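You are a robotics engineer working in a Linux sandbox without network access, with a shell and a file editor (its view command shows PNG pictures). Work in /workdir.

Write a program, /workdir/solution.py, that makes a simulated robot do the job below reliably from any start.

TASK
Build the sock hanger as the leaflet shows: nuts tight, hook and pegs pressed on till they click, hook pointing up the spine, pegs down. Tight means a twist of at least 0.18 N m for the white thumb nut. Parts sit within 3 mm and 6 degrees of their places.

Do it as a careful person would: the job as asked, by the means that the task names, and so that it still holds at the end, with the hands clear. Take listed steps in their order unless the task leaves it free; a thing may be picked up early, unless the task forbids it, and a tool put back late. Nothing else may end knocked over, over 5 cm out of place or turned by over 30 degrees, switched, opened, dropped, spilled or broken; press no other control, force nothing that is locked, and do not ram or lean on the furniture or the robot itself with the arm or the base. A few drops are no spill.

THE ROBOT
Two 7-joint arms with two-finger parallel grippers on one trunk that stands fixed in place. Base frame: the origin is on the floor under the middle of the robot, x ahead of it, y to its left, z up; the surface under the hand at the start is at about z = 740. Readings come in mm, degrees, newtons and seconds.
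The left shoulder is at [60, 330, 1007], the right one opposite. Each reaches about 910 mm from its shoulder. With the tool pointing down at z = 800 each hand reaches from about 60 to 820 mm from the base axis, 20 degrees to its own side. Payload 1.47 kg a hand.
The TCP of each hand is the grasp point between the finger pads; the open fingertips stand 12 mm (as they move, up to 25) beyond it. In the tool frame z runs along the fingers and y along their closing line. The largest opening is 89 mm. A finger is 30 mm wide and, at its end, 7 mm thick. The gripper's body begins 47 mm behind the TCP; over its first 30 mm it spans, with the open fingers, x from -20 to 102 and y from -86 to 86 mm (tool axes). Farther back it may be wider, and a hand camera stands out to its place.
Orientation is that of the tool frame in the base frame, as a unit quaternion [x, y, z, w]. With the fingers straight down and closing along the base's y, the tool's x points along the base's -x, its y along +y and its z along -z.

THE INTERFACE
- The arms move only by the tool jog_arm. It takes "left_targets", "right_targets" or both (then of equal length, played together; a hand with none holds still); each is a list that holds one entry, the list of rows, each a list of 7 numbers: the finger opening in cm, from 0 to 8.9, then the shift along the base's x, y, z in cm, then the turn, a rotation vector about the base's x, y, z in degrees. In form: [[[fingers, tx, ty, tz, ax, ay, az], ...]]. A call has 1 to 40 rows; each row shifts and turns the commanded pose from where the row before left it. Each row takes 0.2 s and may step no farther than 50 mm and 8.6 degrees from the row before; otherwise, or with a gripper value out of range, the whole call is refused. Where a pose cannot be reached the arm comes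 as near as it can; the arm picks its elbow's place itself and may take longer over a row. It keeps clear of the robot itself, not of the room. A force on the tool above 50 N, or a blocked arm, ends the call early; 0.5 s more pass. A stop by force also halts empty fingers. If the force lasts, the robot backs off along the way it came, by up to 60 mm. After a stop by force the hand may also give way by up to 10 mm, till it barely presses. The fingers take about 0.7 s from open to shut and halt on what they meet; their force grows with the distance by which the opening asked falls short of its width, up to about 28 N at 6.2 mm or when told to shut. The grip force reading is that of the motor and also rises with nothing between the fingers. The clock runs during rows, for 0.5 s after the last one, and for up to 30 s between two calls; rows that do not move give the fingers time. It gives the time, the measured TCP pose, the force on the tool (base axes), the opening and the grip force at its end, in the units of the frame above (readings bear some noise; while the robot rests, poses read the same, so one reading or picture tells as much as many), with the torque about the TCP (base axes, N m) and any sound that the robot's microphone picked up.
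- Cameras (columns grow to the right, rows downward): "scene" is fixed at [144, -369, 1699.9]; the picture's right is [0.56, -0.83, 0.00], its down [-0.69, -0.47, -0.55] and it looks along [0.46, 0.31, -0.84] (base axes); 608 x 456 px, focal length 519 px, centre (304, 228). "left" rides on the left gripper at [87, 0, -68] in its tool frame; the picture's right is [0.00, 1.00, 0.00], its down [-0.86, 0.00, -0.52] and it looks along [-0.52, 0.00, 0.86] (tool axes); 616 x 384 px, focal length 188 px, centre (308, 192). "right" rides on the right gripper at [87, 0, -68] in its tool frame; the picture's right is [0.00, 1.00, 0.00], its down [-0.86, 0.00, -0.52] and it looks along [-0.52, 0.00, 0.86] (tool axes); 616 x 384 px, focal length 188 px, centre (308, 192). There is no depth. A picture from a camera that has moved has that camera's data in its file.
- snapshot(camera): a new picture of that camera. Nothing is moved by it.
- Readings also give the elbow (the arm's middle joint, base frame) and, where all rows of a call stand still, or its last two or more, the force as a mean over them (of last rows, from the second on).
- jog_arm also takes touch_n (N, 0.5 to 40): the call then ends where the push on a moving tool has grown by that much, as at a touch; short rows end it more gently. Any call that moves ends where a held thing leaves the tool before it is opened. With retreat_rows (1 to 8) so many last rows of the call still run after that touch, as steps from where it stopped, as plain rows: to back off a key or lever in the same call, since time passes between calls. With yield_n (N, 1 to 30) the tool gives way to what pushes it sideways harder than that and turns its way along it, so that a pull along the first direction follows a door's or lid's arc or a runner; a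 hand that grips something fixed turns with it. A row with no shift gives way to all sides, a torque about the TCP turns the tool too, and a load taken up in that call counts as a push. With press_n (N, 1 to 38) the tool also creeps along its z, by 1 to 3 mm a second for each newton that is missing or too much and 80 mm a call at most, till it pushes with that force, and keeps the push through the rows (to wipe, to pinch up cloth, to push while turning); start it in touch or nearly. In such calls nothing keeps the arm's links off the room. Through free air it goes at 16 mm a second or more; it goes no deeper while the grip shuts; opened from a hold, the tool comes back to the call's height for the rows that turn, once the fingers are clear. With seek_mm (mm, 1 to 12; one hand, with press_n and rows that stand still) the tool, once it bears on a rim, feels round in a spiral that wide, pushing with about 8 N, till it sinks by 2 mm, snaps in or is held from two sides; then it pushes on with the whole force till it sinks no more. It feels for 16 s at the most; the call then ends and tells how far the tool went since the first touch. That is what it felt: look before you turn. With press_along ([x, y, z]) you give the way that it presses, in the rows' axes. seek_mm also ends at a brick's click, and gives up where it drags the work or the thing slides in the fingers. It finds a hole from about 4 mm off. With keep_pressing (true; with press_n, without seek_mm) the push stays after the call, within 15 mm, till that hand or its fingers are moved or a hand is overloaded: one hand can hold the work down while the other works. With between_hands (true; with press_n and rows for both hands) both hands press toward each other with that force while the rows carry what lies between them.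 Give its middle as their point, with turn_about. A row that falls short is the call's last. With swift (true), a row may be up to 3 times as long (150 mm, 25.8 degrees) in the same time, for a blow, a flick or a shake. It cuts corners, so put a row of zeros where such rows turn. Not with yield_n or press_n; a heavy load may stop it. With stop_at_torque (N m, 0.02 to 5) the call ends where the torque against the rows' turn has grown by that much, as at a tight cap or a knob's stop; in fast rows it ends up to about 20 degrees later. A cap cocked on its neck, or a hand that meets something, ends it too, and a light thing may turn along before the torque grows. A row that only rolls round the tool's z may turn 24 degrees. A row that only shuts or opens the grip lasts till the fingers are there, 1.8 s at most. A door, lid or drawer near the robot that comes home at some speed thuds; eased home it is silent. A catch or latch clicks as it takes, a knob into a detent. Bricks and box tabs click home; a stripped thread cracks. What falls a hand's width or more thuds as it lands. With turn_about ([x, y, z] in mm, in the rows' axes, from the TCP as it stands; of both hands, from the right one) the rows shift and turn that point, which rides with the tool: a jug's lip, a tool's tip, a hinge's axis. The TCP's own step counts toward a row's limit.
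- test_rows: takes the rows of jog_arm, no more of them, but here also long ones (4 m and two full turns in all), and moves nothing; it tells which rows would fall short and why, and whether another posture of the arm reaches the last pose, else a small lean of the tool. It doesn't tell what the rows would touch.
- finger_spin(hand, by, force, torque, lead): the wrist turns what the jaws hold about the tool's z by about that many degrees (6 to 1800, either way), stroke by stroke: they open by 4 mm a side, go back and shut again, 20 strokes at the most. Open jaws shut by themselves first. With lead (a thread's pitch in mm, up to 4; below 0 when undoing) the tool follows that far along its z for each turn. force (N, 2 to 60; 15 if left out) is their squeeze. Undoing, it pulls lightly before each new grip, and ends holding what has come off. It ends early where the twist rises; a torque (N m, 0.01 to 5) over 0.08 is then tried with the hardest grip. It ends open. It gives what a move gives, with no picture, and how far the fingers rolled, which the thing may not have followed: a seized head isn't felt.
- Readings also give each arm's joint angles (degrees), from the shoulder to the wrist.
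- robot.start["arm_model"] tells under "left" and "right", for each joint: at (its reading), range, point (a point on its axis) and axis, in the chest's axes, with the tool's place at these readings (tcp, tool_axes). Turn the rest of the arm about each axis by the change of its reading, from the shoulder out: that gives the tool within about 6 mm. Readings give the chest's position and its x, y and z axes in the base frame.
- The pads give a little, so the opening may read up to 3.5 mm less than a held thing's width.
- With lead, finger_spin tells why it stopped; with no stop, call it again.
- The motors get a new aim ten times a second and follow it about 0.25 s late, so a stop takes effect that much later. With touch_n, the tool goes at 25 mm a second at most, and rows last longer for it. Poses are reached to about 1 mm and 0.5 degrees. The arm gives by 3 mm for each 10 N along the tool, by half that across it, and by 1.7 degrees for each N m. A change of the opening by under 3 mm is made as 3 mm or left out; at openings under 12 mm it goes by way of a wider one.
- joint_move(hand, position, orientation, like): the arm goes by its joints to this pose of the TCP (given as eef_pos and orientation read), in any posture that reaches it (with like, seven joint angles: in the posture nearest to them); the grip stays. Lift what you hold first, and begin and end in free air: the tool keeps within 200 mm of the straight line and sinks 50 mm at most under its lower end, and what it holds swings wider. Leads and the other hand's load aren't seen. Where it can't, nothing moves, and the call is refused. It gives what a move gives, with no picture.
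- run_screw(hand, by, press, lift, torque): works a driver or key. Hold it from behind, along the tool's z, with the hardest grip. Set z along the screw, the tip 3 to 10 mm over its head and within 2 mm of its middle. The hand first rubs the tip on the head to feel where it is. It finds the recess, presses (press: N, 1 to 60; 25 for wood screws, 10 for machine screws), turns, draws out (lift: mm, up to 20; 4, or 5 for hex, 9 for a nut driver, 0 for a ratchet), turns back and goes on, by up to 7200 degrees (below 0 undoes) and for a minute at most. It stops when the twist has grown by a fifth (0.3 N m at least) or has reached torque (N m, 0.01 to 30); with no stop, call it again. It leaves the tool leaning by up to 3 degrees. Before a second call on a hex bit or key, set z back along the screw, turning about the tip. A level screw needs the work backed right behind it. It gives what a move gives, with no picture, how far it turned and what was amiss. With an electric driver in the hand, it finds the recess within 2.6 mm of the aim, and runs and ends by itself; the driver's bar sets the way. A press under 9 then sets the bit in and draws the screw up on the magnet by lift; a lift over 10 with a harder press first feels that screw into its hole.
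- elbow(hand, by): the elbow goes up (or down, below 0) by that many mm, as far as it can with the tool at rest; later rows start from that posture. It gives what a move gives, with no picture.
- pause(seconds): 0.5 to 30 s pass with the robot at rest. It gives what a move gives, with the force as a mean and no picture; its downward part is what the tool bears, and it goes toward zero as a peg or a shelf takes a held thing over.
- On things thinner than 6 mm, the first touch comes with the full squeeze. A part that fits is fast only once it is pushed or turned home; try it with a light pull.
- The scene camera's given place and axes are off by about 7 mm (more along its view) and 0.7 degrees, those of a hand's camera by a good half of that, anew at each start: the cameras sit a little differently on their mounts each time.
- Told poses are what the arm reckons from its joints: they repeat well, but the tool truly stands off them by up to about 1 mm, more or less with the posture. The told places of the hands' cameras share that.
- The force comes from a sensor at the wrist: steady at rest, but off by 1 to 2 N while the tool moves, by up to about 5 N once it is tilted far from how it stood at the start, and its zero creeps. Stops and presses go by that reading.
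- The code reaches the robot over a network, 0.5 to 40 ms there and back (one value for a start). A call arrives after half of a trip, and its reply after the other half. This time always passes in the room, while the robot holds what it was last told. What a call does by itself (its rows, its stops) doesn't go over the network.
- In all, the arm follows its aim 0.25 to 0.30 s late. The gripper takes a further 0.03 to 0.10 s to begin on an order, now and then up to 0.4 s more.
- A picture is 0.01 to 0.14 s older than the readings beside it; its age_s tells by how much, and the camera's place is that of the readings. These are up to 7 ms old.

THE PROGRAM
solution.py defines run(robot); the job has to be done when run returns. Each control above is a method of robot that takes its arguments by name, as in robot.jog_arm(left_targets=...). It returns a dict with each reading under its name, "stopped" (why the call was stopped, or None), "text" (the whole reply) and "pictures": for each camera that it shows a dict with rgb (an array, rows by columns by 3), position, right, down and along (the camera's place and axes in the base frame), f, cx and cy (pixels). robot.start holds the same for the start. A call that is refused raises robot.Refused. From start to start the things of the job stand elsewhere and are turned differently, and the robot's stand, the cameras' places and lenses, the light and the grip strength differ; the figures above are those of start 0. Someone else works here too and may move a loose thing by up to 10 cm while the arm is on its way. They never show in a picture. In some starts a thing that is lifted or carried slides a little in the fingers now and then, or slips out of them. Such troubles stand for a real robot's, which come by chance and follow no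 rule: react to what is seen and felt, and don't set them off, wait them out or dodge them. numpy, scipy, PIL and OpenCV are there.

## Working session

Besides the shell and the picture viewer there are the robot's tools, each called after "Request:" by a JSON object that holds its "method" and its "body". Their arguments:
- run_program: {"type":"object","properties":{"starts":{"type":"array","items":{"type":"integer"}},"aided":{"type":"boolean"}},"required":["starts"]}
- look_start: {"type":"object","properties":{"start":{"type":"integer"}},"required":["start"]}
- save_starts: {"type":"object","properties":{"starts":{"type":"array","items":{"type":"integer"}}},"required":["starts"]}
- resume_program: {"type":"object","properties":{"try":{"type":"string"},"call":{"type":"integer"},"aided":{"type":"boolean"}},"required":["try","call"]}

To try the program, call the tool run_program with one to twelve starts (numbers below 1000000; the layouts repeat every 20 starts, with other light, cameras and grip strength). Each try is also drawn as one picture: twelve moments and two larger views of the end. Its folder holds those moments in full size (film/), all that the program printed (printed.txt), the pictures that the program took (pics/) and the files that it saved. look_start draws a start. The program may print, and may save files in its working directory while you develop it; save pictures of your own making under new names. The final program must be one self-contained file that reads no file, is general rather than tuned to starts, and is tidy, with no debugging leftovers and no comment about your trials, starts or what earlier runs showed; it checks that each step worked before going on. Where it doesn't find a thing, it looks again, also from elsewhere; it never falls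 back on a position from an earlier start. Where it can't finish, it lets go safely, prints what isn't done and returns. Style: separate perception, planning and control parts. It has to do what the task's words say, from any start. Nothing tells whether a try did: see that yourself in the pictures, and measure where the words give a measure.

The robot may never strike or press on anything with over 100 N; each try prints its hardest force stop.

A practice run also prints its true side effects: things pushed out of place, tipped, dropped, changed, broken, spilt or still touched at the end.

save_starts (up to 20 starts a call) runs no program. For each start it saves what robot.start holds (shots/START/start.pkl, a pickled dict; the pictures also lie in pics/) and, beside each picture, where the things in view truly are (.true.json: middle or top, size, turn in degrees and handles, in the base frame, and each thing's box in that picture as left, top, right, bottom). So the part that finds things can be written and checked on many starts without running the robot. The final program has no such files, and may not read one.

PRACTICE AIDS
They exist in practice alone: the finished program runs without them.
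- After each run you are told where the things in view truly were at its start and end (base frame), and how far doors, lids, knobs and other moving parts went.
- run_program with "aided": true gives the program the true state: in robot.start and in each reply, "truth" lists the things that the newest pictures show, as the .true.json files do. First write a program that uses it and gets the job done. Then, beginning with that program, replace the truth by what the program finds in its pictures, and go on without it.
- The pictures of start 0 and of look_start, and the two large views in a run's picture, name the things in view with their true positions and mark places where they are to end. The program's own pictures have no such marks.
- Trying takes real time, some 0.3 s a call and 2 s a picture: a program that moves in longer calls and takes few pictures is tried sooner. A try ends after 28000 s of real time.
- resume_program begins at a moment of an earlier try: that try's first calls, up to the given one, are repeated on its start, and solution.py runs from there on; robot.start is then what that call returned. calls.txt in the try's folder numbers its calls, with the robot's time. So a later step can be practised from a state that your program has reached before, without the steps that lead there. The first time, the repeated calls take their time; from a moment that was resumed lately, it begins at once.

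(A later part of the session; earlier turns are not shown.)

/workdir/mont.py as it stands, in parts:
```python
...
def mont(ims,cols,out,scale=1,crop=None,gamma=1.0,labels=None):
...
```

```bash
cd /workdir && cat src/50_control.py; cat src/20_parts.py
```

```text
# ======================================================================================================
# Control
# ======================================================================================================

HARDEST_PRESS, FRAME_WEIGHT = 45.0, 1.2         # N
NUT_TORQUE, NUT_LEAD = 0.25, 1.25


class Link:
    """The robot, its latest readings, and how many clicks it has heard."""

    def __init__(self, robot):
        self.robot, self.readings, self.clicks = robot, dict(robot.start), 0

    def call(self, control, **arguments):
        """Runs a control and returns why it was stopped, or None."""
        try:
            reply = getattr(self.robot, control)(**arguments)
        except self.robot.Refused as refusal:
            raise Refusal(f'the robot refused a call ({refusal})') from refusal
        self.readings.update(reply)
        self.clicks += any(sound in str(reply.get('heard')) for sound in ('snap', 'click'))
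        return reply['stopped']


class Hand:
    """One arm with its gripper and camera. Each move starts from the measured pose, so errors don't add up."""

    def __init__(self, link, name):
        self.link, self.name = link, name
        self.model = link.readings['arm_model'][name]
        self.opening = min(self.width, 89.0)
        self.mount = np.zeros(6)        # how the camera sits off its told place
        self.hold = None

    def read(self, quantity):
        return self.link.readings[f'{self.name}_{quantity}']

    @property
    def pose(self):
        return pose_of(self.read('eef_pos'), Rotation.from_quat(self.read('orientation')).as_matrix())

    @property
    def stance(self):
        return Stance.near(self.pose)

    @property
    def width(self):
        return self.read('gripper_width')

    @property
    def push(self):
        return self.read('ft_force')[2]

    @property
    def load(self):
        """The part between the fingers, in the base frame."""
        return self.hold.held.at(self.pose @ self.hold.held.pose) if self.hold else None

    @property
    def has_its_load(self):
        return self.hold is not None and self.hold.grip.width - 4 < self.width < self.hold.width + 3

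    @property
    def bodies(self):
        return [apply(self.pose, corners_of(box)) for box in gripper_boxes(self.width)]

    def picture(self):
        self.link.call('snapshot', camera=self.name)
        return Picture(self.link.readings['pictures'][self.name], self.mount, self.bodies[:FINGER_BOXES])

    def row(self, shift=(0, 0, 0), turn=(0, 0, 0)):
        return [float(value) for value in (self.opening / 10, *np.divide(shift, 10), *turn)]

    def jog(self, rows, **options):
        """Plays the rows and returns why they were stopped, or None."""
        for first in range(0, len(rows), 40):
            if stopped := self.link.call('jog_arm', **{f'{self.name}_targets': [rows[first:first + 40]]}, **options):
                return stopped
        return None

    def rows_through(self, stances, step=45.0):
        """Straight rows through the stances, rolling the way round that the last joint allows."""
        rows, pose = [], self.pose
        roll_by_pitch = wrapped(posture(self.name, self.stance).roll - wrist_roll(self.name, self.stance))
        roll = SIDE[self.name] * self.read('joint angles')[6] - roll_by_pitch
        for goal in stances:
            if goal is not stances[-1] and np.abs(goal.pose - pose)[:3].max(0) @ (50, 50, 50, 1) < 3:
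                continue
            rows += [self.row()] * bool(rows)       # a halt, so that the corner isn't cut
            start = Stance.near(pose)
            swing = heading(self.name, goal.position) - heading(self.name, start.position)
            turn = wrapped(goal.facing - start.facing)
            turn = min((turn - 360, turn, turn + 360), key=lambda angle: abs(roll + angle - swing))
            roll += turn - swing
            shift, lean = goal.position - start.position, goal.pitch - start.pitch
            count = int(np.ceil(max(np.linalg.norm(shift) / step, np.hypot(turn, lean) / 8, 1)))
            for share in np.arange(1, count + 1) / count:
                ahead = Stance(start.position + share * shift, start.facing + share * turn,
                               start.pitch + share * lean).pose
                spin = Rotation.from_matrix(ahead[:3, :3] @ pose[:3, :3].T).as_rotvec(degrees=True)
                rows.append(self.row(ahead[:3, 3] - pose[:3, 3], spin * min(1, 8.5 / (np.linalg.norm(spin) + 1e-9))))
                pose = ahead
        return rows

    def is_at(self, stance, within, askew=2.0):
        error = inverse(stance.pose) @ self.pose
        return (np.linalg.norm(error[:3, 3]) <= within
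                and np.degrees(Rotation.from_matrix(error[:3, :3]).magnitude()) <= askew)

    def move(self, *stances, within=3.0):
        """Goes through free air, and makes up for what it misses of the last stance."""
        for way in (stances, stances[-1:], stances[-1:]):
            if stopped := self.jog(self.rows_through(way) + [self.row()]):
                raise Setback(f'the {self.name} hand was {stopped}')
            if self.is_at(stances[-1], within):
                return
        if not self.is_at(stances[-1], within + 4, askew=4):
            raise Setback(f'the {self.name} hand falls short')

    def rise(self, height):
        self.move(self.stance.raised(height))

    def drift(self):
        """How far the joints are from their easy angles, and how far the tool would stray on their way there."""
        now, easy = self.read('joint angles'), easy_joints(self.name, self.model, self.stance)
        way = np.array([tool_pose(self.model, angles)[:3, 3] for angles in np.linspace(now, easy, 7)])
        return np.abs(easy - now)[2:].max(), np.linalg.norm(way - way[0], axis=1).max()

    def lift_elbow(self):
        self.link.call('elbow', hand=self.name, by=300)

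    def swing_to(self, stance):
        """Goes by the joints into the arm's easy posture."""
        if stopped := self.link.call('joint_move', hand=self.name, position=stance.position.tolist(),
                                     orientation=Rotation.from_matrix(stance.pose[:3, :3]).as_quat().tolist(),
                                     like=easy_joints(self.name, self.model, stance).tolist()):
            raise Setback(f'the {self.name} arm was {stopped}')

    def set_fingers(self, opening):
        self.opening = opening
        self.jog([self.row()])

    def feel_toward(self, goal, force=2.5, step=1.5):
        """Goes slowly until the tool touches something; returns how far above the goal it ends."""
        self.jog(self.rows_through([goal], step), touch_n=force)
        return self.pose[2, 3] - goal.position[2]

    def reach_down(self, stance):
        """Brings the open fingers down round something, from just above it."""
        self.move(stance.raised(22), within=1.5)
        if self.feel_toward(stance, force=4, step=4) > 3:
            raise Setback('the fingers met something on their way down')

    def grasp(self, hold, lift):
        """Takes a part from just above it and lifts it that high."""
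        self.opening = hold.opening
        self.reach_down(hold.stance)
        offset = apply(inverse(self.pose), hold.stance.position) * (1, 0, 1)
        self.hold = hold._replace(held=hold.held.at(shifted(*offset) @ hold.held.pose))
        self.set_fingers(0)
        if not self.has_its_load:
            self.let_go()
            raise Setback('the fingers did not close on the part')
        self.rise(lift)

    def let_go(self):
        hold, self.hold = self.hold, None
        self.set_fingers(hold.opening)

    def set_down(self, stance, height=24):
        """Lowers the held part gently, from that high above the stance, until it bears."""
        self.move(stance.raised(height))
        self.feel_toward(stance.raised(-3))

    def put_down_here(self):
        """Lowers whatever it holds onto what lies below, and lets go."""
        if self.has_its_load:
            self.feel_toward(self.stance.raised(TABLE_Z - self.load.hull[:, 2].min()), step=4)
            self.let_go()
            self.rise(HEADROOM)

    def straighten(self, pose):
        """Frees the held bar, which hangs askew on its stud, with a push; then turns it square and sets it down."""
        self.feel_toward(self.stance.raised(-12), force=10)
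        self.set_down(Stance.near(pose @ inverse(self.hold.held.pose)), height=9)

    def slip_on(self, goal, fit):
        """Lowers the held part over its pin, feeling round for the hole if need be; tells whether it is on."""
        self.move(goal.raised(fit.entry + 3), within=1.5)
        unloaded = self.push
        self.feel_toward(goal.raised(fit.rest - 3))
        if self.pose[2, 3] > goal.position[2] + fit.rest + 3:
            self.jog([self.row()] * 5, press_n=5, seek_mm=4)
        return self.pose[2, 3] < goal.position[2] + fit.rest + 3 or self.has_caught(unloaded)

    def has_caught(self, unloaded):
        """Whether a light pull brings the hanger along, as it does with a nut that has slid down in the fingers."""
        stance = self.stance
        self.jog([self.row(UP * 9)] + [self.row()] * 5)
        if unloaded - self.push < FRAME_WEIGHT / 2:
            return False
        self.feel_toward(stance.raised(-2))
        return True

    def click_home(self, stance):
        """Presses down harder and harder until it clicks; tells whether it did."""
        self.move(stance.raised(4), within=1.5)
        way = -UP - 0.35 * direction(heading(self.name, stance.position))      # a pressing arm gives way outward
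        clicks, zero, depth, stopped = self.link.clicks, self.push, 0.0, None
        while self.link.clicks == clicks and not stopped and self.push - zero < HARDEST_PRESS - 1.5 and depth < 50:
            step = min(6.0, (HARDEST_PRESS - self.push + zero) / 1.6)
            stopped = self.jog([self.row(way * step / 2)] * 2 + [self.row()])
            depth += step
        if not stopped:
            self.jog([self.row(-way * depth / 3)] * 3)
        self.move(stance.raised(20))
        return self.link.clicks > clicks

    def hold_down(self, stance):
        """Pins the work to the board until the hand's next move."""
        self.move(stance.raised(6))
        self.jog([self.row()] * 5, press_n=10, press_along=[0, 0, -1], keep_pressing=True)
        if abs(self.pose[2, 3] - stance.position[2]) > 5:
            raise Setback('the finger missed the bar that it is to hold')

    def screw_down(self):
        """Spins the nut between the fingers and rises; tells whether it came tight."""
        for _ in range(4):
            stopped = self.link.call('finger_spin', hand=self.name, by=1080, force=15, torque=NUT_TORQUE, lead=NUT_LEAD)
            self.opening = self.width
            if stopped:
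                break
        self.rise(HEADROOM)
        return 'torque asked' in str(stopped)

    def nip(self, width, turn=0.0):
        """Closes the fingers to that width, turns them counterclockwise, opens them again and rises."""
        opening, count = self.opening, int(np.ceil(turn / 8))
        self.set_fingers(width)
        self.jog([self.row(turn=UP * turn / count) for _ in range(count)] + [self.row()])
        self.set_fingers(opening)
        self.rise(HEADROOM)


# ======================================================================================================
# The kit: every part is a union of convex solids, in its own frame with z = 0 where it lies flat
# ======================================================================================================

BOARD_THICKNESS = 10.0
STUD_Y = {'short': 26.0, 'long': -62.0}
HOOK_PIN_Y = 68.0
PIN_X = {'short': (48.0, 104.0), 'long': (36.0, 85.0, 134.0)}
PIN_Y = -15.0
BAR_HALF_LENGTH = {'short': 114.0, 'long': 144.0}
HUB_HEIGHT, BEAM_HEIGHT, BEAM_WIDTH = 14.0, 11.8, 12.0

Solid = namedtuple('Solid', 'corners is_hole', defaults=[False])


def arc(x, y, radius, start=0.0, end=360.0, count=16):
    angles = np.radians(np.linspace(start, end, count, endpoint=end - start < 360))
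    return np.c_[x + radius * np.cos(angles), y + radius * np.sin(angles)]


def rounded(x0, x1, y0, y1, r, count=5):
    return np.vstack([arc(x1 - r, y1 - r, r, 0, 90, count), arc(x0 + r, y1 - r, r, 90, 180, count),
                      arc(x0 + r, y0 + r, r, 180, 270, count), arc(x1 - r, y0 + r, r, 270, 360, count)])


def prism(outline, z0, z1):
    return Solid(np.vstack([np.c_[outline, np.full(len(outline), z)] for z in (z0, z1)]))


def block(x0, x1, y0, y1, z0, z1):
    return prism([(x0, y0), (x1, y0), (x1, y1), (x0, y1)], z0, z1)


def lathe(x, y, profile, count=16):
    """A round solid from (radius, z) pairs."""
    grown = 1 + 3.3 / count ** 2
    return Solid(np.vstack([np.c_[arc(x, y, r * grown, count=count), np.full(count, z)] for r, z in profile]))


def bore(x, y, radius, z0, z1):
    """The dark mouths of a hole."""
    return [lathe(x, y, [(radius, low), (radius, high)])._replace(is_hole=True)
            for low, high in ((z0 - 0.02, z0 + 0.5), (z1 - 0.5, z1 + 0.02))]


def tube(path, z, radius):
    steps = np.diff(path, axis=0)
    steps /= np.linalg.norm(steps, axis=1)[:, None]
    ways = np.vstack([steps[:1], steps[:-1] + steps[1:], steps[-1:]])
    ways /= np.linalg.norm(ways, axis=1)[:, None]
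    out, high = arc(0, 0, radius, count=12).T
    rings = [np.c_[p[0] - out * way[1], p[1] + out * way[0], z + high] for p, way in zip(path, ways)]
    return [Solid(np.vstack(rings[i:i + 2])) for i in range(len(steps))]


def spine_solids():
    solids = [prism(rounded(-11, 11, -78, 78, 6), 0, 4), lathe(0, HOOK_PIN_Y, [(2.7, 2), (2.7, 15.7), (1.9, 16.7)], 12)]
    for y in STUD_Y.values():
        solids += [block(-11, 11, y + side * 9.3, y + side * 12.6, 2, 7.3) for side in (-1, 1)]
        solids.append(lathe(0, y, [(4, 2), (4, 25.4), (2.4, 27)]))
    return solids


def bar_solids(kind):
    solids = [block(-22, 22, -9, 9, 5, HUB_HEIGHT), *bore(0, 0, 4.3, 5, HUB_HEIGHT)]
    section = rounded(-BEAM_WIDTH / 2, BEAM_WIDTH / 2, 0, BEAM_HEIGHT, 1.5, 2)
    tab = np.vstack([[(-6, -4), (6, -4)], arc(-1, -16, 5, 180, 270, 4), arc(1, -16, 5, 270, 360, 4)])
    for side in (-1, 1):
        solids.append(block(side * 11.5, side * 22, -9, 9, 0, 6))
        solids.append(Solid(np.vstack([np.c_[np.full(len(section), side * x), section]
                                       for x in (20, BAR_HALF_LENGTH[kind])])))
        for x in side * np.array(PIN_X[kind]):
            solids += [prism(tab + (x, 0), 0, 2.3), lathe(x, PIN_Y, [(2.35, 2), (2.35, 11.2)], 12)]
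    return solids


def peg_solids():
    solids = [lathe(0, 0, [(6.3, 2.4), (6.3, 11.2)]), *bore(0, 0, 2.4, 2.4, 11.2),
              block(-2.3, 2.3, -26.4, -5, 4.5, 9.2)]
    handle = np.array([(6.4, -11.8), (9.7, -11.8), (6.1, -37.6), (3.35, -30.8)])
    jaw = np.array([(3.35, -30.8), (6.1, -37.6), (5.9, -47.4), (3.3, -58), (-0.1, -58), (-0.1, -36.4)])
    return solids + [prism(outline * (side, 1), 0, 11) for outline in (handle, jaw) for side in (-1, 1)]


def hook_solids():
    path = np.vstack([[(0, 15)], arc(0, 47.7, 23, -89.5, 204.5, 13)])
    return [lathe(0, 0, [(9.05, 5.8), (9.05, 16)], 20), *bore(0, 0, 3.05, 5.8, 16),
            block(-4.55, 4.55, 7, 15.9, 6.5, 12.7), *tube(path, 4.8, 4.66)]


def nut_solids():
    return [lathe(0, 0, [(8.5, 0), (8.5, 4.3)], 20), lathe(0, 0, [(13.9, 4), (13.7, 15.6), (12.1, 18)], 24),
            bore(0, 0, 4.2, 0, 18)[0]]


class Shape:
    """A part's model: what hides what, where its edges show, and points on it for tests of clearance."""

    def __init__(self, colour, solids, weight_at):
        self.colour, self.weight_at = colour, np.array(weight_at, float)
        self.bodies = [solid.corners for solid in solids if not solid.is_hole]
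        planes, self.first_plane, shade, samples = [], [], [], []
        for solid in solids:
            hull = ConvexHull(solid.corners)
            faces = hull.equations[np.unique(hull.equations.round(3), axis=0, return_index=True)[1]]
            self.first_plane.append(len(planes))
            planes += list(faces)
            shade += [0.0 if solid.is_hole else 1.0] * len(faces)
            samples += self._edge_samples(hull)
        self.planes, self.shade = np.array(planes, np.float32), np.array(shade)
        self.owner = np.searchsorted(self.first_plane, np.arange(len(planes)), 'right') - 1
        self.points, self.tangent, self.normal_a, self.normal_b, self.length = map(np.array, zip(*samples))
        self.sharp = (self.normal_a * self.normal_b).sum(1) < 0.75
        self.cloud = self.points[np.unique((self.points / 3).round(), axis=0, return_index=True)[1]]
        corners = np.vstack(self.bodies)
        hull = ConvexHull(corners - self.weight_at)
        self.hull, self.sides = corners[hull.vertices], hull.equations
        self.middle = (corners.min(0) + corners.max(0)) / 2
        self.radius = np.linalg.norm(self.hull - self.middle, axis=1).max()

    @staticmethod
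    def _edge_samples(hull, spacing=1.5):
        samples, normals = [], hull.equations[:, :3]
        for face, (corners, neighbours) in enumerate(zip(hull.simplices, hull.neighbors)):
            for opposite, other in enumerate(neighbours):
                if other > face and normals[face] @ normals[other] < 0.9995:
                    a, b = hull.points[np.delete(corners, opposite)]
                    length = np.linalg.norm(b - a)
                    count = max(1, round(length / spacing))
                    samples += [(a + (b - a) * (i + 0.5) / count, (b - a) / length, normals[face], normals[other],
                                 length / count) for i in range(count)]
        return samples

    def settled(self, pose):
        """The attitude that the part takes when let go on the ground: it tips onto the side under its weight."""
        down = -pose[2, :3]
        for _ in range(12):
            down = self.sides[np.argmin(self.sides[:, :3] @ down / self.sides[:, 3]), :3]
        return pose_of((0, 0, 0), Rotation.align_vectors([-UP], [pose[:3, :3] @ down])[0].as_matrix() @ pose[:3, :3])

    def cast(self, eye, rays):
        """For each ray the distance to the first hit and the plane that it hits."""
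        slope = rays.astype(np.float32) @ self.planes[:, :3].T
        slope[slope == 0] = 1e-9
        depth = -(self.planes[:, :3] @ eye.astype(np.float32) + self.planes[:, 3]) / slope
        enters = np.where(slope < 0, depth, -np.inf)
        near = np.maximum.reduceat(enters, self.first_plane, axis=1)
        far = np.minimum.reduceat(np.where(slope > 0, depth, np.inf), self.first_plane, axis=1)
        near[(near > far) | (near < 0)] = np.inf
        return near.min(1), np.where(self.owner == near.argmin(1)[:, None], enters, -np.inf).argmax(1)

    def edges(self, eye, up):
        """The edge samples that show: index, way to the darker or outer side, whether outline, seen length."""
        ray = self.points - eye
        distance = np.linalg.norm(ray, axis=1)
        ray /= distance[:, None]
        front_a, front_b = (ray * self.normal_a).sum(1) < 0, (ray * self.normal_b).sum(1) < 0
        side = np.cross(ray, self.tangent)
        size = np.linalg.norm(side, axis=1)
        index = np.flatnonzero(((front_a != front_b) | (front_a & self.sharp)) & (size > 0.3))
        ray, distance, size, side = ray[index], distance[index], size[index], side[index] / size[index, None]
        aside = side * (0.25 / distance)[:, None]
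        depth, plane = self.cast(eye, np.vstack([ray + aside, ray - aside]))
        tone = self.shade[plane] * (0.4 + 0.6 * np.clip(self.planes[plane, :3] @ up, 0, 1))
        tone = np.where(np.isfinite(depth), tone, -1).reshape(2, -1)
        behind = depth.reshape(2, -1).min(0) - distance
        shows = (behind > -2.6) & (behind < 3) & (np.abs(tone[0] - tone[1]) > 0.3)
        side *= np.sign(tone[1] - tone[0])[:, None]
        return index[shows], side[shows], tone.min(0)[shows] < 0, (self.length[index] * size)[shows]


SHAPES = {
    'spine': Shape('white', spine_solids(), (0, -3, 4)),
    'hook': Shape('white', hook_solids(), (2, 36, 6)),
    'nut': Shape('white', nut_solids(), (0, 0, 10)),
    'long': Shape('teal', bar_solids('long'), (0, -1, 6)),
    'short': Shape('teal', bar_solids('short'), (0, -1, 6)),
    'peg': Shape('pink', peg_solids(), (0, -29, 6)),
}
COLOURS = ('pink', 'teal', 'white')

Seat = namedtuple('Seat', 'name kind parent place')

LEAFLET = [Seat('spine', 'spine', None, np.eye(4)),
           *(Seat(f'{bar} bar', bar, 'spine', shifted(y=y)) for bar, y in STUD_Y.items()),
           *(Seat(f'nut of the {bar} bar', 'nut', 'spine', shifted(y=y, z=HUB_HEIGHT)) for bar, y in STUD_Y.items()),
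           Seat('hook', 'hook', 'spine', shifted(y=HOOK_PIN_Y)),
           *(Seat(f'peg {number} of the {bar} bar', 'peg', f'{bar} bar', shifted(x, PIN_Y)) for bar in PIN_X
             for number, x in enumerate(sorted(side * x for x in PIN_X[bar] for side in (-1, 1)), 1))]

# How high over its seat a part is when it bears on the top of its pin, and when it has slid on as far as it goes.
Fit = namedtuple('Fit', 'entry rest')
FITS = {'short': Fit(22, 0), 'long': Fit(22, 0), 'nut': Fit(13, 7.2), 'hook': Fit(11, 2), 'peg': Fit(9.5, 1.5)}
# Where the fingertips press a part on, and how far they are open: the hook's pin comes up between them.
PRESSES = {'hook': ((0, 0, 18), 9.0), 'peg': ((0, -9, 12.5), 0.0)}


@dataclass(eq=False)
class Part:
    kind: str
    pose: np.ndarray
    blur: float = np.inf        # mm per pixel of the sharpest picture that it was fitted to
    examined: bool = False      # whether a close look has told which way up and round it lies

    @property
    def shape(self):
        return SHAPES[self.kind]

    @property
    def middle(self):
        return apply(self.pose, self.shape.middle)

    @property
    def cloud(self):
        return apply(self.pose, self.shape.cloud)

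    @property
    def hull(self):
        return apply(self.pose, self.shape.hull)

    @property
    def bodies(self):
        return [apply(self.pose, body) for body in self.shape.bodies]

    def at(self, pose):
        return replace(self, pose=pose)
```

```bash
cd /workdir && cat src/00_head.py src/10_robot.py; ls runs/038_start118 runs/038_start119; cat runs/038_start118/printed.txt; echo; cat runs/038_start119/printed.txt; cat sw107.py; cat dbg_tail.py; cat dev.py
```

```text
"""Builds the sock hanger of the leaflet: spine, two bars, two nuts, hook, ten pegs.

Lengths are in mm, angles in degrees, poses are 4x4 matrices in the base frame.
The file runs from geometry and part models over perception, planning and control to the job itself.
"""
from collections import namedtuple
from contextlib import contextmanager, suppress
from copy import copy
from dataclasses import dataclass, replace
from functools import cache, partial
from itertools import product

import cv2
import numpy as np
from scipy.optimize import least_squares
from scipy.spatial import ConvexHull, cKDTree
from scipy.spatial.transform import Rotation


class Setback(Exception):
    """A step didn't go as planned; the job looks again and tries anew."""


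class Refusal(Setback):
    """The robot refused a call, and nothing has moved."""


# ======================================================================================================
# Geometry
# ======================================================================================================

UP = np.array([0.0, 0.0, 1.0])


def pose_of(position, rotation=np.eye(3)):
    pose = np.eye(4)
    pose[:3, :3], pose[:3, 3] = rotation, position
    return pose


def shifted(x=0.0, y=0.0, z=0.0):
    return pose_of((x, y, z))


def turned(axis, angle):
    return pose_of((0, 0, 0), Rotation.from_euler(axis, angle, degrees=True).as_matrix())


def level(x, y, z, yaw):
    return shifted(x, y, z) @ turned('z', yaw)


def twisted(twist):
    return pose_of(twist[:3], Rotation.from_rotvec(twist[3:]).as_matrix())


def nudged(pose, step):
    """The pose shifted and turned about its own origin, both in base axes."""
    return pose_of(pose[:3, 3] + step[:3], Rotation.from_rotvec(step[3:]).as_matrix() @ pose[:3, :3])


def inverse(pose):
    return pose_of(-pose[:3, :3].T @ pose[:3, 3], pose[:3, :3].T)


def apply(pose, points):
    return np.asarray(points, float) @ pose[:3, :3].T + pose[:3, 3]


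def unit(vector):
    return vector / max(np.linalg.norm(vector), 1e-9)


def angle_between(a, b):
    return float(np.degrees(np.arccos(np.clip(unit(a) @ unit(b), -1, 1))))


def bearing(vector):
    return float(np.degrees(np.arctan2(vector[1], vector[0])))


def direction(angle):
    return np.array([np.cos(np.radians(angle)), np.sin(np.radians(angle)), 0.0])


def wrapped(angle):
    return (angle + 180) % 360 - 180


def yaw_of(pose):
    return wrapped(bearing(pose[:3, 1]) - 90)


def tilt_of(pose):
    return angle_between(pose[:3, 2], UP)


def gap(a, b):
    """The distance of two points as seen from above."""
    return float(np.hypot(a[0] - b[0], a[1] - b[1]))


# ======================================================================================================
# The robot's build
# ======================================================================================================

SIDE = {'left': 1, 'right': -1}
SHOULDER = {name: np.array([60.0, 330.0 * side, 1007.0]) for name, side in SIDE.items()}
UPPER_ARM, FOREARM, FOREARM_KINK, FOREARM_BULGE = 297.6, 351.2, 12.7, 112.0
WRIST_BEHIND, WRIST_ASIDE = 247.0, 76.0
CAMERA = pose_of((87, 0, -68), np.array([(0, 1, 0), (-0.856, 0, -0.517), (-0.517, 0, 0.856)]).T)
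FINGER_HALF_WIDTH, FINGER_THICKNESS = 15.0, 7.0
FINGER_BOXES = 8                # so many of the gripper's boxes make up the fingers
TABLE_Z = 740.0


def fingertip(opening):
    """How far the fingertips stand beyond the TCP; they swing on an arc."""
    return float(np.sqrt(54.7 ** 2 - (opening / 2 - 9) ** 2) - 29.4)


def gripper_boxes(opening):
    """Rows of (low corner, high corner) in the tool frame: fingers, knuckles, body, camera."""
    half, tip = opening / 2, fingertip(opening)
    boxes = []
    for y0, y1, z0, z1 in ((0, FINGER_THICKNESS, -40, 0), (0, 13, -50, -18), (0, 24, -60, -42), (0, 40, -75, -54)):
        for side in (-1, 1):
            ys = sorted((side * (half + y0), side * (half + y1)))
            boxes.append(((-FINGER_HALF_WIDTH, ys[0], tip + z0), (FINGER_HALF_WIDTH, ys[1], tip + z1)))
    boxes += [((-20, -65, -80), (20, 65, -47)), ((-45, -65, -300), (45, 65, -80)), ((20, -30, -105), (104, 30, -47))]
    return np.array(boxes, float)


def corners_of(box):
    return np.array(list(product(*box.T)))


@cache
def gripper_skin(opening):
    """Points on the edges of the gripper's boxes, closest on the fingertips, in the tool frame."""
    points = []
    for low, high in gripper_boxes(opening):
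        spacing = 4 if high[2] == fingertip(opening) else 14
        for axis in range(3):
            ticks = list(zip(low, high))
            ticks[axis] = np.linspace(low[axis], high[axis], 2 + int((high[axis] - low[axis]) / spacing))
            points += product(*ticks)
    return np.unique(points, axis=0)


class Stance(namedtuple('Stance', 'position facing pitch')):
    """A tool pose whose closing line is level.

    The camera stands out in the direction `facing`; `pitch` swings the fingers from straight down toward it.
    """

    @property
    def pose(self):
        return shifted(*self.position) @ turned('z', self.facing) @ turned('x', 180) @ turned('y', self.pitch)

    @classmethod
    def placing(cls, tool_point, at, facing, pitch=0.0):
        """The stance in which a point of the tool frame comes to lie at `at`."""
        return cls(np.asarray(at, float) - apply(cls((0, 0, 0), facing, pitch).pose, tool_point), facing, pitch)

    @classmethod
    def near(cls, pose):
        facing = bearing(pose[:3, 1]) + 90
        return cls(pose[:3, 3].copy(), facing, bearing((-pose[2, 2], pose[:3, 2] @ direction(facing))))

    def moved(self, step):
        return self._replace(position=self.position + np.asarray(step, float))

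    def raised(self, height):
        return self.moved(UP * height)


def heading(hand, position):
    return bearing(position - SHOULDER[hand])


def wrist_roll(hand, stance):
    """About how far the last joint is from the middle of its range, counterclockwise from above."""
    return wrapped(stance.facing - heading(hand, stance.position))


Posture = namedtuple('Posture', 'wrist spare twist bend roll')


def posture(hand, stance):
    """The arm with its elbow up: where the wrist is, the reach to spare, and the wrist's three angles."""
    pose = stance.pose
    back, root = -pose[:3, 2], apply(pose, (0, 0, -WRIST_BEHIND))
    forearm = SHOULDER[hand] - root
    for _ in range(3):
        aside = unit(forearm - (forearm @ back) * back)
        wrist = root + WRIST_ASIDE * aside
        line = SHOULDER[hand] - wrist
        span = np.linalg.norm(line)
        cosine = (FOREARM ** 2 + span ** 2 - UPPER_ARM ** 2) / (2 * FOREARM * span)
        slope = np.arcsin(line[2] / span) + np.arccos(np.clip(cosine, -1, 1)) + np.radians(FOREARM_KINK)
        forearm = direction(bearing(line)) * np.cos(slope) + UP * np.sin(slope)
    twist = angle_between(np.cross(forearm, back), direction(bearing(line) - 90))
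    return Posture(wrist, UPPER_ARM + FOREARM - span, twist, angle_between(forearm, back),
                   -bearing(-aside @ pose[:3, :2] * (1, -1)))


def strain(hand, stance):
    """Zero where the arm takes the stance with ease, one at the limit of its joints or near the other arm."""
    arm = posture(hand, stance)
    return max(0, (30 - arm.spare) / 22, (arm.twist - 60) / 25, (35 - arm.bend) / 23, (abs(arm.roll) - 110) / 40,
               (240 - gap(arm.wrist, SHOULDER[hand])) / 80, (-150 - stance.position[1] * SIDE[hand]) / 50)


def tool_pose(model, angles):
    """Where the robot's own model of an arm has the tool at these joint angles, from the chest."""
    pose = np.eye(4)
    for point, axis, change in zip(np.array(model['point']), np.array(model['axis']), np.subtract(angles, model['at'])):
        pose = pose @ nudged(shifted(*point), np.r_[0, 0, 0, axis * np.radians(change)]) @ shifted(*-point)
    return pose @ pose_of(model['tcp'], np.transpose(model['tool_axes']))


def joints_for(hand, model, stance, swivel):
    """The joint angles for the stance, with the third one, which swings the elbow sideways, at `swivel`."""
    goal = shifted(z=-SHOULDER[hand][2]) @ stance.pose

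    def miss(others):
        error = inverse(goal) @ tool_pose(model, np.insert(others, 2, swivel))
        return np.r_[error[:3, 3], 200 * Rotation.from_matrix(error[:3, :3]).as_rotvec()]

    guess = (-SIDE[hand] * heading(hand, stance.position), 25, 105, 0, 50, SIDE[hand] * posture(hand, stance).roll)
    return np.insert(least_squares(miss, guess).x, 2, swivel)


def easy_joints(hand, model, stance):
    """The joint angles for the stance with the elbow up and, unless the upper arm leans back, a little inward."""
    _, lean, *_, roll = joints_for(hand, model, stance, 0)
    taken_along = -np.clip(lean, -40, 40) / 200 * roll      # a rolling tool takes the elbow along by so much
    return joints_for(hand, model, stance, np.interp(lean, (-30, -15, -7), (-6, -12, -25)) + taken_along)
runs/038_start118:
calls.txt
film
film.png
pics
printed.txt
solution.py

runs/038_start119:
calls.txt
film
film.png
pics
printed.txt
solution.py
spine: the left hand was stopped in row 3 (left hand): the held thing left the tool; the commanded pose is now the measured one
hook: the right hand was stopped in row 9 (right hand): the held thing left the tool; the commanded pose is now the measured one
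peg 4 of the long bar: the right hand was stopped in row 14 (right hand): the held thing left the tool; the commanded pose is now the measured one
peg 4 of the long bar: the seat is not to be seen or not free
peg 4 of the long bar: the seat is not to be seen or not free
peg 4 of the long bar: the seat is not to be seen or not free
peg 4 of the long bar: the seat is not to be seen or not free
peg 4 of the long bar: the seat is not to be seen or not free
peg 5 of the long bar: the right hand was stopped in row 22 (right hand): the held thing left the tool; the commanded pose is now the measured one
peg 5 of the long bar: the right hand was stopped in row 4 (right hand): the held thing left the tool; the commanded pose is now the measured one
peg 5 of the long bar: the right hand falls short
peg 5 of the long bar: the seat is not to be seen or not free
peg 5 of the long bar: the seat is not to be seen or not free
peg 5 of the long bar: the seat is not to be seen or not free
peg 5 of the long bar: the seat is not to be seen or not free
peg 5 of the long bar: the seat is not to be seen or not free
peg 5 of the long bar: the seat is not to be seen or not free
peg 5 of the long bar: the seat is not to be seen or not free
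Not done: peg 5 of the long bar

spine: the left hand was stopped in row 3 (left hand): the held thing left the tool; the commanded pose is now the measured one
short bar: the part does not go on
short bar: the part does not go on
short bar: the seat is not to be seen or not free
short bar: the seat is not to be seen or not free
short bar: the left hand was stopped in row 3 (left hand): the held thing left the tool; the commanded pose is now the measured one
short bar: the part does not go on
short bar: the part does not go on
hook: the left hand was stopped in row 3 (left hand): the held thing left the tool; the commanded pose is now the measured one
hook: no part gets to the seat
hook: the left hand was stopped in row 3 (left hand): the held thing left the tool; the commanded pose is now the measured one
hook: no part gets to the seat
hook: the left hand was stopped in row 3 (left hand): the held thing left the tool; the commanded pose is now the measured one
hook: no part gets to the seat
hook: no part gets to the seat
hook: the left hand was stopped in row 3 (left hand): the held thing left the tool; the commanded pose is now the measured one
hook: no part gets to the seat
hook: the left hand was stopped in row 2 (left hand): the held thing left the tool; the commanded pose is now the measured one
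Not done: hook, peg 1 of the short bar, peg 2 of the short bar, peg 3 of the short bar, peg 4 of the short bar, peg 1 of the long bar, peg 2 of the long bar, peg 3 of the long bar, peg 4 of the long bar, peg 5 of the long bar, peg 6 of the long bar
import sys,json,glob,numpy as np,cv2,types
from PIL import Image
from solution import *
run='036_start107'
for f in sorted(glob.glob(f'runs/{run}/pics/*_[lr]*.json')):
    n=int(f.split('/')[-1][:3])
    if not 120<n<330: continue
    shot={k:(np.array(v) if isinstance(v,list) else v) for k,v in json.load(open(f)).items()}
    shot['rgb']=np.array(Image.open(f[:-4]+'png').convert('RGB'))
    p=Picture(shot,np.zeros(6),[]); 
    sc=Scene(types.SimpleNamespace(board_z=750.))
    for seat in LEAFLET[:3]: sc.build_in(seat,level(557,2,750,-88))
    if p.blur(sc.built['spine'].middle)>1.5: continue
    if n>146: sc.build_in(LEAFLET[3],np.eye(4))
    if n>195: sc.build_in(LEAFLET[4],np.eye(4))
    sc.follow_assembly(p); sc.follow_assembly(p)
    print(f.split('/')[-1],p.eye.round(),[None if (v:=sc.swing_of(k,p)) is None else round(v,2) for k in ('short','long')],'spine yaw %.1f'%yaw_of(sc.built['spine'].pose),{k:round(float(v),1) for k,v in sc.play.items()})


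# ---- development wrapper
import pickle, functools, traceback, time as _time
_NAME={'white hanger spine':'spine','long teal bar':'long','short teal bar':'short','pink hanger peg':'peg','white hanger hook':'hook','white thumb nut':'nut'}
_CENTRE=dict(spine=(0,0,13.5),long=(0,-6,7),short=(0,-6,7),peg=(0,-25.7,6),hook=(0,33,8),nut=(0,0,9))
_G=dict(depth=0,n=0,shots=[],truth=[],b=None,f=None)
def _log(*a):
    t=_G['b'].link.readings['t'] if _G['b'] else 0
    _G['f'].write(f"{t:7.1f} {'  '*_G['depth']}"+' '.join(str(x) for x in a)+'\n'); _G['f'].flush()
def _r(v,n=1): return '['+','.join(f'{x:.{n}f}' for x in np.ravel(v))+']'
def _err(kind,pose):
    T=[t for t in _G['truth'] if _NAME.get(t['name'])==kind]
    if not T: return ''
    c=apply(pose,_CENTRE[kind]); t=min(T,key=lambda t:gap(t['centre'],c))
    return f" err{_r(np.r_[c-t['centre'],0 if kind=='nut' else wrapped(yaw_of(pose)-t['yaw'])])}tt{t.get('tilt')}"
def _s(x):
    if isinstance(x,Part): return f"<{x.kind} {_r(x.middle,0)} y{yaw_of(x.pose):.0f} t{tilt_of(x.pose):.0f}>"
    if isinstance(x,Hold): return f"<hold {x.hand} g{[g is x.grip for g in GRIPS[x.held.kind]].index(True)} {_s(x.stance)} c{x.cost:.1f} {'fits' if x.fits else 'relay'}>"
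    if isinstance(x,Stance): return f"{_r(x.position)}f{x.facing:.0f}p{x.pitch:.0f}"
    if isinstance(x,(Seat,Hand)): return x.name
    if isinstance(x,(Picture,Scene,Builder)) or callable(x): return ''
    if isinstance(x,np.ndarray): return _r(np.r_[x[:3,3],yaw_of(x)]) if x.shape==(4,4) else _r(x,2)
    if isinstance(x,(tuple,list)): return '('+' '.join(_s(y) for y in x)+')'
    if isinstance(x,float): return f'{x:.2f}'
    if isinstance(x,dict): return '{'+' '.join(f'{k}:{_s(v)}' for k,v in x.items())+'}'
    return str(x)
def _trace(owner,name,enter=True,extra=None):
    f=owner[name] if isinstance(owner,dict) else getattr(owner,name)
    @functools.wraps(f)
    def g(*a,**k):
        if enter: _log('>',name,_s(a))
        _G['depth']+=1
        try: r=f(*a,**k)
        except Setback as e:
            _G['depth']-=1; _log('!',name,e); raise
        _G['depth']-=1
        _log('<' if enter else '=',name,'' if enter else _s(a),'->',_s(r),extra(r,*a) if extra else '')
        return r
    if isinstance(owner,dict): owner[name]=g
    else: setattr(owner,name,staticmethod(g) if isinstance(vars(owner)[name],staticmethod) else g)
def _swing_truth():
    T={_NAME.get(t['name']):t for t in _G['truth']}
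    return str([round(wrapped(T[k]['yaw']-T['spine']['yaw']),1) for k in ('short','long') if k in T and 'spine' in T]+[t['yaw']-T['spine']['yaw'] for t in _G['truth'] if 'nut' in t['name'] and 'spine' in T])
_call=Link.call
def _logged(self,control,**k):
    _G['n']+=1
    before=self.clicks; st=_call(self,control,**k); R=self.readings
    h=k.get('hand') or k.get('camera') or ('left' if 'left_targets' in k else 'right')
    if control=='snapshot':
        b=_G['b']; hand=b.hands[h]; _G['truth']=R.get('truth') or []
        sc=b.scene
        _G['shots'].append(dict(call=_G['n'],t=R['t'],hand=h,shot={a:v for a,v in R['pictures'][h].items() if a!='rgb'},tool=hand.pose,opening=hand.width,mount=hand.mount.copy(),truth=_G['truth'],
            held=(hand.hold.held.kind,hand.hold.held.pose.copy()) if hand.hold else None,site=b.site,play=dict(sc.play) if sc else None,
            bench=dict(vars(sc.bench)) if sc else None,loose=[(q.kind,q.pose.copy(),q.blur,q.examined) for q in sc.loose] if sc else None,built={a:(q.kind,q.pose.copy()) for a,q in sc.built.items()} if sc else None))
        _log(f"#{_G['n']} picture {len(_G['shots'])-1} {h}")
    else:
        rows=k.get(h+'_targets',[[]])[0]
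        _log(f"#{_G['n']} {control} {h} {len(rows)}",{a:v for a,v in k.items() if 'targets' not in a and a not in ('hand','position','orientation','like')} or '',_r(R[h+'_eef_pos']),'F',_r(R[h+'_ft_force']),'w',R[h+'_gripper_width'],'q',_r(R[h+'_joint angles'],0),'CLICK' if self.clicks>before else '',(st or '')[:110],R.get('heard') or '',R.get('fingers rolled') if control=='finger_spin' else '')
    R.pop('heard',None)
    return st
Link.call=_logged
for _n in 'prepare search_for probe_board calibrate_camera take lay_down line_up put_in tighten press_on build recover aim_at reach_round'.split(): _trace(Builder,_n)
for _n in 'grasp slip_on click_home set_down hold_down swing_to nip'.split(): _trace(Hand,_n)
_trace(Hand,'screw_down'); _trace(Hand,'feel_toward',False)
_trace(Builder,'examine',True,lambda r,b,q,p: _s(q)+_err(q.kind,q.pose)+f' agr{agreement([q],[p]):.2f}')
_trace(Scene,'swing_of',False,lambda r,sc,k,p: _swing_truth()); _trace(Scene,'locate_seat',False); _trace(Scene,'misfit',False)
_trace(Scene,'find_attitude',False,lambda r,sc,q,P: f'merit{merit(q,P):.2f}')
_trace(globals(),'refit_held',False,lambda r,held,tool,p: '' if r is None else f"d{_r(r.pose[:3,3]-held.pose[:3,3])} tilt{tilt_of(tool@r.pose):.1f} agr{agreement([r.at(tool@r.pose)],[p]):.2f}"+_err(r.kind,tool@r.pose))
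for _n in 'calibrate next_part choose_site resting_place'.split(): _trace(globals(),_n,False)
_update=Scene.update
def _upd(self,picture,held=None):
    old=list(self.loose); sp=self.built['spine'].pose.copy() if self.built else None
    _update(self,picture,held)
    new=[q for q in self.loose if q not in old]; gone=[q for q in old if q not in self.loose]
    txt=''.join(' +'+_s(q)+_err(q.kind,q.pose) for q in new)+''.join(' -'+_s(q) for q in gone)
    if sp is not None:
        q=self.built['spine'].pose
        if np.abs(q-sp).max()>1e-6: txt+=f" frame{_r(np.r_[(q-sp)[:2,3],wrapped(yaw_of(q)-yaw_of(sp))])}"+_err('spine',q)+' play'+_r(list(self.play.values()))
    if txt: _log('scene',txt)
Scene.update=_upd
def run(robot):
    _G['f']=open('trace.txt','w'); b=_G['b']=Builder(robot)
    try: b.run()
    except Exception:
        _log(traceback.format_exc()); print(traceback.format_exc()[-700:])
    finally:
        pickle.dump(_G['shots'],open('shots.pkl','wb'))
        print('t',b.link.readings['t'],'cpu',round(_time.process_time()))
"""development helpers: loads the sources and replays logged pictures"""
import glob,pickle,time
for f in sorted(glob.glob('/workdir/src/*.py')): exec(compile(open(f).read(),f,'exec'))
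from mont import mont
np.set_printoptions(suppress=True,precision=2,linewidth=200)
NAME={'white hanger spine':'spine','long teal bar':'long','short teal bar':'short','pink hanger peg':'peg','white hanger hook':'hook','white thumb nut':'nut'}
CENTRE=dict(spine=(0,0,13.5),long=(0,-6,7),short=(0,-6,7),peg=(0,-25.7,6),hook=(0,33,8),nut=(0,0,9))
def boxes_of(tool,opening):
    return [apply(tool,np.array(list(product(*b.T)))) for b in gripper_boxes(opening)]
def pic(l,mount=np.zeros(6)):
    return Picture(l,mount,boxes_of(l['tool'],l['opening'])[:8])
def overlay(parts,p,rgb,size=300,pad=12):
    ms=[m for q in parts if (m:=p.matches(q,1.5))]
    if not ms: return np.zeros((10,10,3),np.uint8)
    uv=np.vstack([m.pixels for m in ms])
    x0,y0=np.maximum(uv.min(0)-pad,0).astype(int); x1,y1=(uv.max(0)+pad).astype(int)
    im=(255*(rgb[y0:y1,x0:x1]/255.)**.65).astype(np.uint8); s=size/max(im.shape[:2])
    im=cv2.resize(im,None,fx=s,fy=s,interpolation=cv2.INTER_CUBIC)
    for m in ms:
        for q,o,w in zip(m.pixels,m.offset,m.strength):
            cv2.circle(im,tuple((((q-(x0,y0)+.5)*s-.5)*8).round().astype(int)),7,(0,255,0) if w>.2 and abs(o)<.8 else (255,0,0),-1,cv2.LINE_AA,3)
    return im
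def draw_bench(b,parts=(),s=.4):
    im=np.full((int(1000*s),int(1800*s),3),255,np.uint8)
    X,Y=np.meshgrid(1120-np.arange(im.shape[0])/s,900-np.arange(im.shape[1])/s,indexing='ij'); P=np.dstack([X,Y,0*X+b.table_z])
    im[outside(b.table,P)<0]=(220,190,130); im[outside(b.board,P)<0]=(60,60,70)
    for pl in b.leaflets+b.walls: im[outside(pl,P)<0]//=np.array([1,2,2],np.uint8)
    for q in parts:
        for body in q.bodies: fill(im,np.c_[(900-body[:,1])*s,(1120-body[:,0])*s],dict(pink=(255,60,160),teal=(0,200,180),white=(255,255,255))[q.shape.colour])
    return im
def truths(L):
    T={}
    for l in L:
        for t in l['truth'] or []:
            if t['name'] in NAME: T[t['name'],tuple(np.round(np.array(t['centre'])/6))]=t
    return list(T.values())
def err(q,T):
    c=apply(q.pose,CENTRE[q.kind]); t=min((t for t in T if NAME[t['name']]==q.kind),key=lambda t:gap(t['centre'],c))
    return np.r_[c-t['centre'],0 if q.kind=='nut' else wrapped(yaw_of(q.pose)-t['yaw']),tilt_of(q.pose),t['tilt']]
class Replay:
    def __init__(s,d):
        s.d=d if d.startswith('runs') else sorted(glob.glob(f'runs/*{d}'))[-1]; s.S=pickle.load(open(s.d+'/shots.pkl','rb'))
        s.F=[f for f in sorted(glob.glob(s.d+'/pics/*.png')) if '/000_' not in f]
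        assert len(s.F)==len(s.S),(len(s.F),len(s.S))
    def rgb(s,i): return cv2.imread(s.F[i])[...,::-1]
    def pic(s,i,mount=None):
        l=s.S[i]
        if mount is None: mount=next(x['mount'] for x in s.S[::-1] if x['hand']==l['hand'])
        return Picture(dict(l['shot'],rgb=s.rgb(i)),mount,boxes_of(l['tool'],l['opening'])[:8])
    def scene(s,i):
        l=s.S[i]; b=Bench.__new__(Bench); vars(b).update(l['bench'])
        if 'standing' in l['bench']:
            if not hasattr(s,'b'): s.b=Bench([s.pic(k) for k in range(8)],s.S[-1]['bench']['board_z'])
            b=s.b
        sc=Scene(b); sc.play=dict(l['play'])
        sc.loose=[Part(*q) for q in l['loose']]; sc.built={a:Part(*q) for a,q in l['built'].items()}
        return sc
    def held(s,i):
        l=s.S[i]; return l['held'] and Part(l['held'][0],l['tool']@l['held'][1])
    def truth(s,i): return [t for t in s.S[i]['truth'] if t['name'] in NAME]
```

```bash
cd /workdir && cat mont.py; head -5 runs/038_start118/calls.txt; wc -l runs/038_start118/calls.txt; ls runs/038_start118/pics | grep png | tr '\n' ' '; echo; ls runs/038_start119/pics | grep png | tr '\n' ' '; cat runs/038_start118/pics/$(ls runs/038_start118/pics | grep json | tail -1)
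```

```text
import pickle,numpy as np,sys,cv2
def mont(ims,cols,out,scale=1,crop=None,gamma=1.0,labels=None):
    T=[]
    for i,im in enumerate(ims):
        if crop: im=im[crop[1]:crop[3],crop[0]:crop[2]]
        if gamma!=1: im=(255*(im/255.)**gamma).astype(np.uint8)
        if scale!=1: im=cv2.resize(im,None,fx=scale,fy=scale,interpolation=cv2.INTER_CUBIC if scale>1 else cv2.INTER_AREA)
        im=np.ascontiguousarray(im).copy()
        if labels: cv2.putText(im,str(labels[i]),(4,14),cv2.FONT_HERSHEY_SIMPLEX,0.5,(255,255,0),1,cv2.LINE_AA)
        T.append(im)
    h=max(t.shape[0] for t in T); w=max(t.shape[1] for t in T)
    rows=(len(T)+cols-1)//cols
    W=np.zeros((rows*h,cols*w,3),np.uint8)
    for i,t in enumerate(T): W[(i//cols)*h:(i//cols)*h+t.shape[0],(i%cols)*w:(i%cols)*w+t.shape[1]]=t
    cv2.imwrite(out,W[...,::-1])
1 5.4 s jog_arm
2 11.6 s jog_arm
3 12.6 s jog_arm
4 13.8 s joint_move
5 15.0 s jog_arm
936 runs/038_start118/calls.txt
000_left.png 000_right.png 000_scene.png 008_left.png 011_left.png 013_left.png 018_left.png 021_right.png 023_right.png 026_right.png 028_right.png 037_right.png 039_right.png 042_right.png 044_right.png 048_left.png 051_left.png 053_left.png 056_left.png 059_left.png 061_left.png 064_left.png 067_left.png 081_left.png 083_left.png 086_left.png 088_left.png 094_left.png 098_right.png 111_right.png 113_right.png 128_left.png 135_left.png 140_left.png 143_left.png 149_left.png 155_left.png 157_left.png 159_left.png 161_left.png 164_left.png 170_left.png 178_left.png 184_left.png 201_left.png 203_left.png 205_left.png 207_left.png 210_left.png 216_left.png 221_left.png 227_left.png 246_left.png 252_left.png 260_left.png 269_left.png 278_left.png 285_left.png 293_left.png 301_left.png 312_right.png 319_left.png 327_left.png 336_left.png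 345_left.png 348_right.png 356_right.png 358_right.png 360_right.png 364_right.png 366_right.png 378_right.png 384_right.png 390_right.png 401_right.png 408_right.png 415_right.png 427_right.png 433_right.png 439_right.png 450_right.png 456_right.png 463_right.png 473_right.png 475_right.png 477_right.png 479_right.png 485_right.png 490_right.png 501_right.png 507_right.png 512_right.png 522_right.png 526_right.png 528_right.png 530_right.png 542_right.png 548_right.png 554_right.png 565_right.png 576_right.png 583_right.png 590_right.png 601_right.png 605_right.png 607_right.png 609_right.png 616_right.png 620_right.png 631_right.png 637_right.png 644_right.png 646_right.png 652_right.png 660_right.png 662_right.png 668_right.png 675_right.png 677_right.png 683_right.png 690_right.png 692_right.png 698_right.png 705_right.png 707_right.png 714_right.png 721_right.png 731_right.png 738_right.png 740_right.png 742_right.png 746_right.png 748_right.png 750_right.png 752_right.png 757_right.png 763_right.png 765_right.png 767_right.png 771_right.png 773_right.png 786_right.png 788_right.png 790_right.png 792_right.png 805_right.png 811_right.png 822_right.png 824_right.png 826_right.png 828_right.png 830_right.png 836_right.png 843_right.png 845_right.png 847_right.png 849_right.png 851_right.png 857_right.png 864_right.png 867_right.png 869_right.png 871_right.png 873_right.png 880_right.png 887_right.png 889_right.png 891_right.png 893_right.png 895_right.png 901_right.png 908_right.png 910_right.png 912_right.png 914_right.png 916_right.png 922_right.png 930_right.png 932_right.png 934_right.png 936_right.png 938_right.png 944_right.png 951_right.png 953_right.png 955_right.png 957_right.png 959_right.png 965_right.png 972_right.png 974_right.png 980_right.png 987_right.png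 
000_left.png 000_right.png 000_scene.png 006_left.png 011_left.png 015_left.png 018_left.png 021_right.png 026_right.png 031_right.png 033_right.png 042_right.png 044_right.png 047_right.png 049_right.png 053_left.png 056_left.png 058_left.png 061_left.png 064_left.png 069_left.png 072_left.png 083_left.png 087_right.png 1010_left.png 1021_left.png 1032_left.png 103_left.png 1043_left.png 1057_left.png 1068_left.png 106_left.png 1079_left.png 1091_left.png 1102_left.png 110_left.png 1113_left.png 1123_left.png 1125_left.png 1137_left.png 113_left.png 1148_left.png 1159_left.png 1170_left.png 1181_left.png 1192_left.png 1203_left.png 1215_left.png 1226_left.png 1237_left.png 1248_left.png 1258_left.png 125_left.png 1260_left.png 1265_left.png 1267_left.png 1269_left.png 1283_left.png 1295_left.png 1306_left.png 1317_left.png 1328_left.png 132_left.png 1339_left.png 1350_left.png 1361_left.png 1372_left.png 1386_left.png 1396_left.png 1398_left.png 1409_left.png 141_left.png 1420_left.png 1431_left.png 1442_left.png 1453_left.png 1464_left.png 1475_left.png 1487_left.png 1498_left.png 1509_left.png 1520_left.png 1528_left.png 153_left.png 155_left.png 162_left.png 169_left.png 181_left.png 183_left.png 190_left.png 192_left.png 199_left.png 202_right.png 215_left.png 222_left.png 229_left.png 235_left.png 237_left.png 242_left.png 245_left.png 247_left.png 251_left.png 253_left.png 262_left.png 268_left.png 271_left.png 284_left.png 286_left.png 292_left.png 299_left.png 301_left.png 313_left.png 315_left.png 321_left.png 323_left.png 330_left.png 332_left.png 337_left.png 342_left.png 357_right.png 372_left.png 378_left.png 383_left.png 385_left.png 387_left.png 390_left.png 392_left.png 406_right.png 410_right.png 413_right.png 415_right.png 421_right.png 426_right.png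 432_right.png 447_right.png 451_left.png 453_left.png 455_left.png 457_left.png 468_left.png 470_left.png 472_left.png 474_left.png 481_left.png 486_left.png 494_left.png 514_right.png 518_right.png 521_left.png 525_right.png 527_right.png 539_left.png 550_left.png 555_left.png 557_left.png 569_left.png 580_left.png 591_left.png 602_left.png 613_left.png 627_left.png 638_left.png 649_left.png 660_left.png 672_left.png 683_left.png 693_left.png 695_left.png 706_left.png 717_left.png 729_left.png 740_left.png 751_left.png 756_left.png 758_left.png 769_left.png 780_left.png 792_left.png 804_left.png 815_left.png 826_left.png 837_left.png 848_left.png 860_left.png 871_left.png 884_left.png 894_left.png 896_left.png 907_left.png 919_left.png 930_left.png 941_left.png 952_left.png 963_left.png 974_left.png 986_left.png 991_left.png 993_left.png 995_left.png 997_left.png 999_left.png {"position": [551.3, -135.6, 868.9], "right": [-0.0076, -1.0, -0.0021], "down": [-0.8587, 0.0055, 0.5126], "along": [-0.5125, 0.0057, -0.8587], "f": 187.9, "cx": 308.0, "cy": 192.0, "age_s": 0.113}
```

```bash
cd /workdir && cat > mm.py <<'E'
import sys,glob,cv2,numpy as np
from mont import mont
run,out=sys.argv[1:3]; ns=sys.argv[3:]
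F={int(f.split('/')[-1].split('_')[0]):f for f in glob.glob(f'runs/{run}/pics/*_[lr]*.png')}
fs=[F[int(n)] for n in ns]
mont([cv2.imread(f)[...,::-1] for f in fs],3,out,scale=1,crop=(40,0,576,330),gamma=.7,labels=[f.split('/')[-1][:-4] for f in fs])
E
python3 mm.py 038_start118 v/a.png 631 637 644 646 652 660 662 668 707 714 721 731; python3 mm.py 038_start118 v/b.png 738 740 746 750 757 763 771 786 792 805 811 822; python3 mm.py 038_start118 v/c.png 824 826 828 830 836 843 845 847 849 851 857 864
```

```text
(no output)
```

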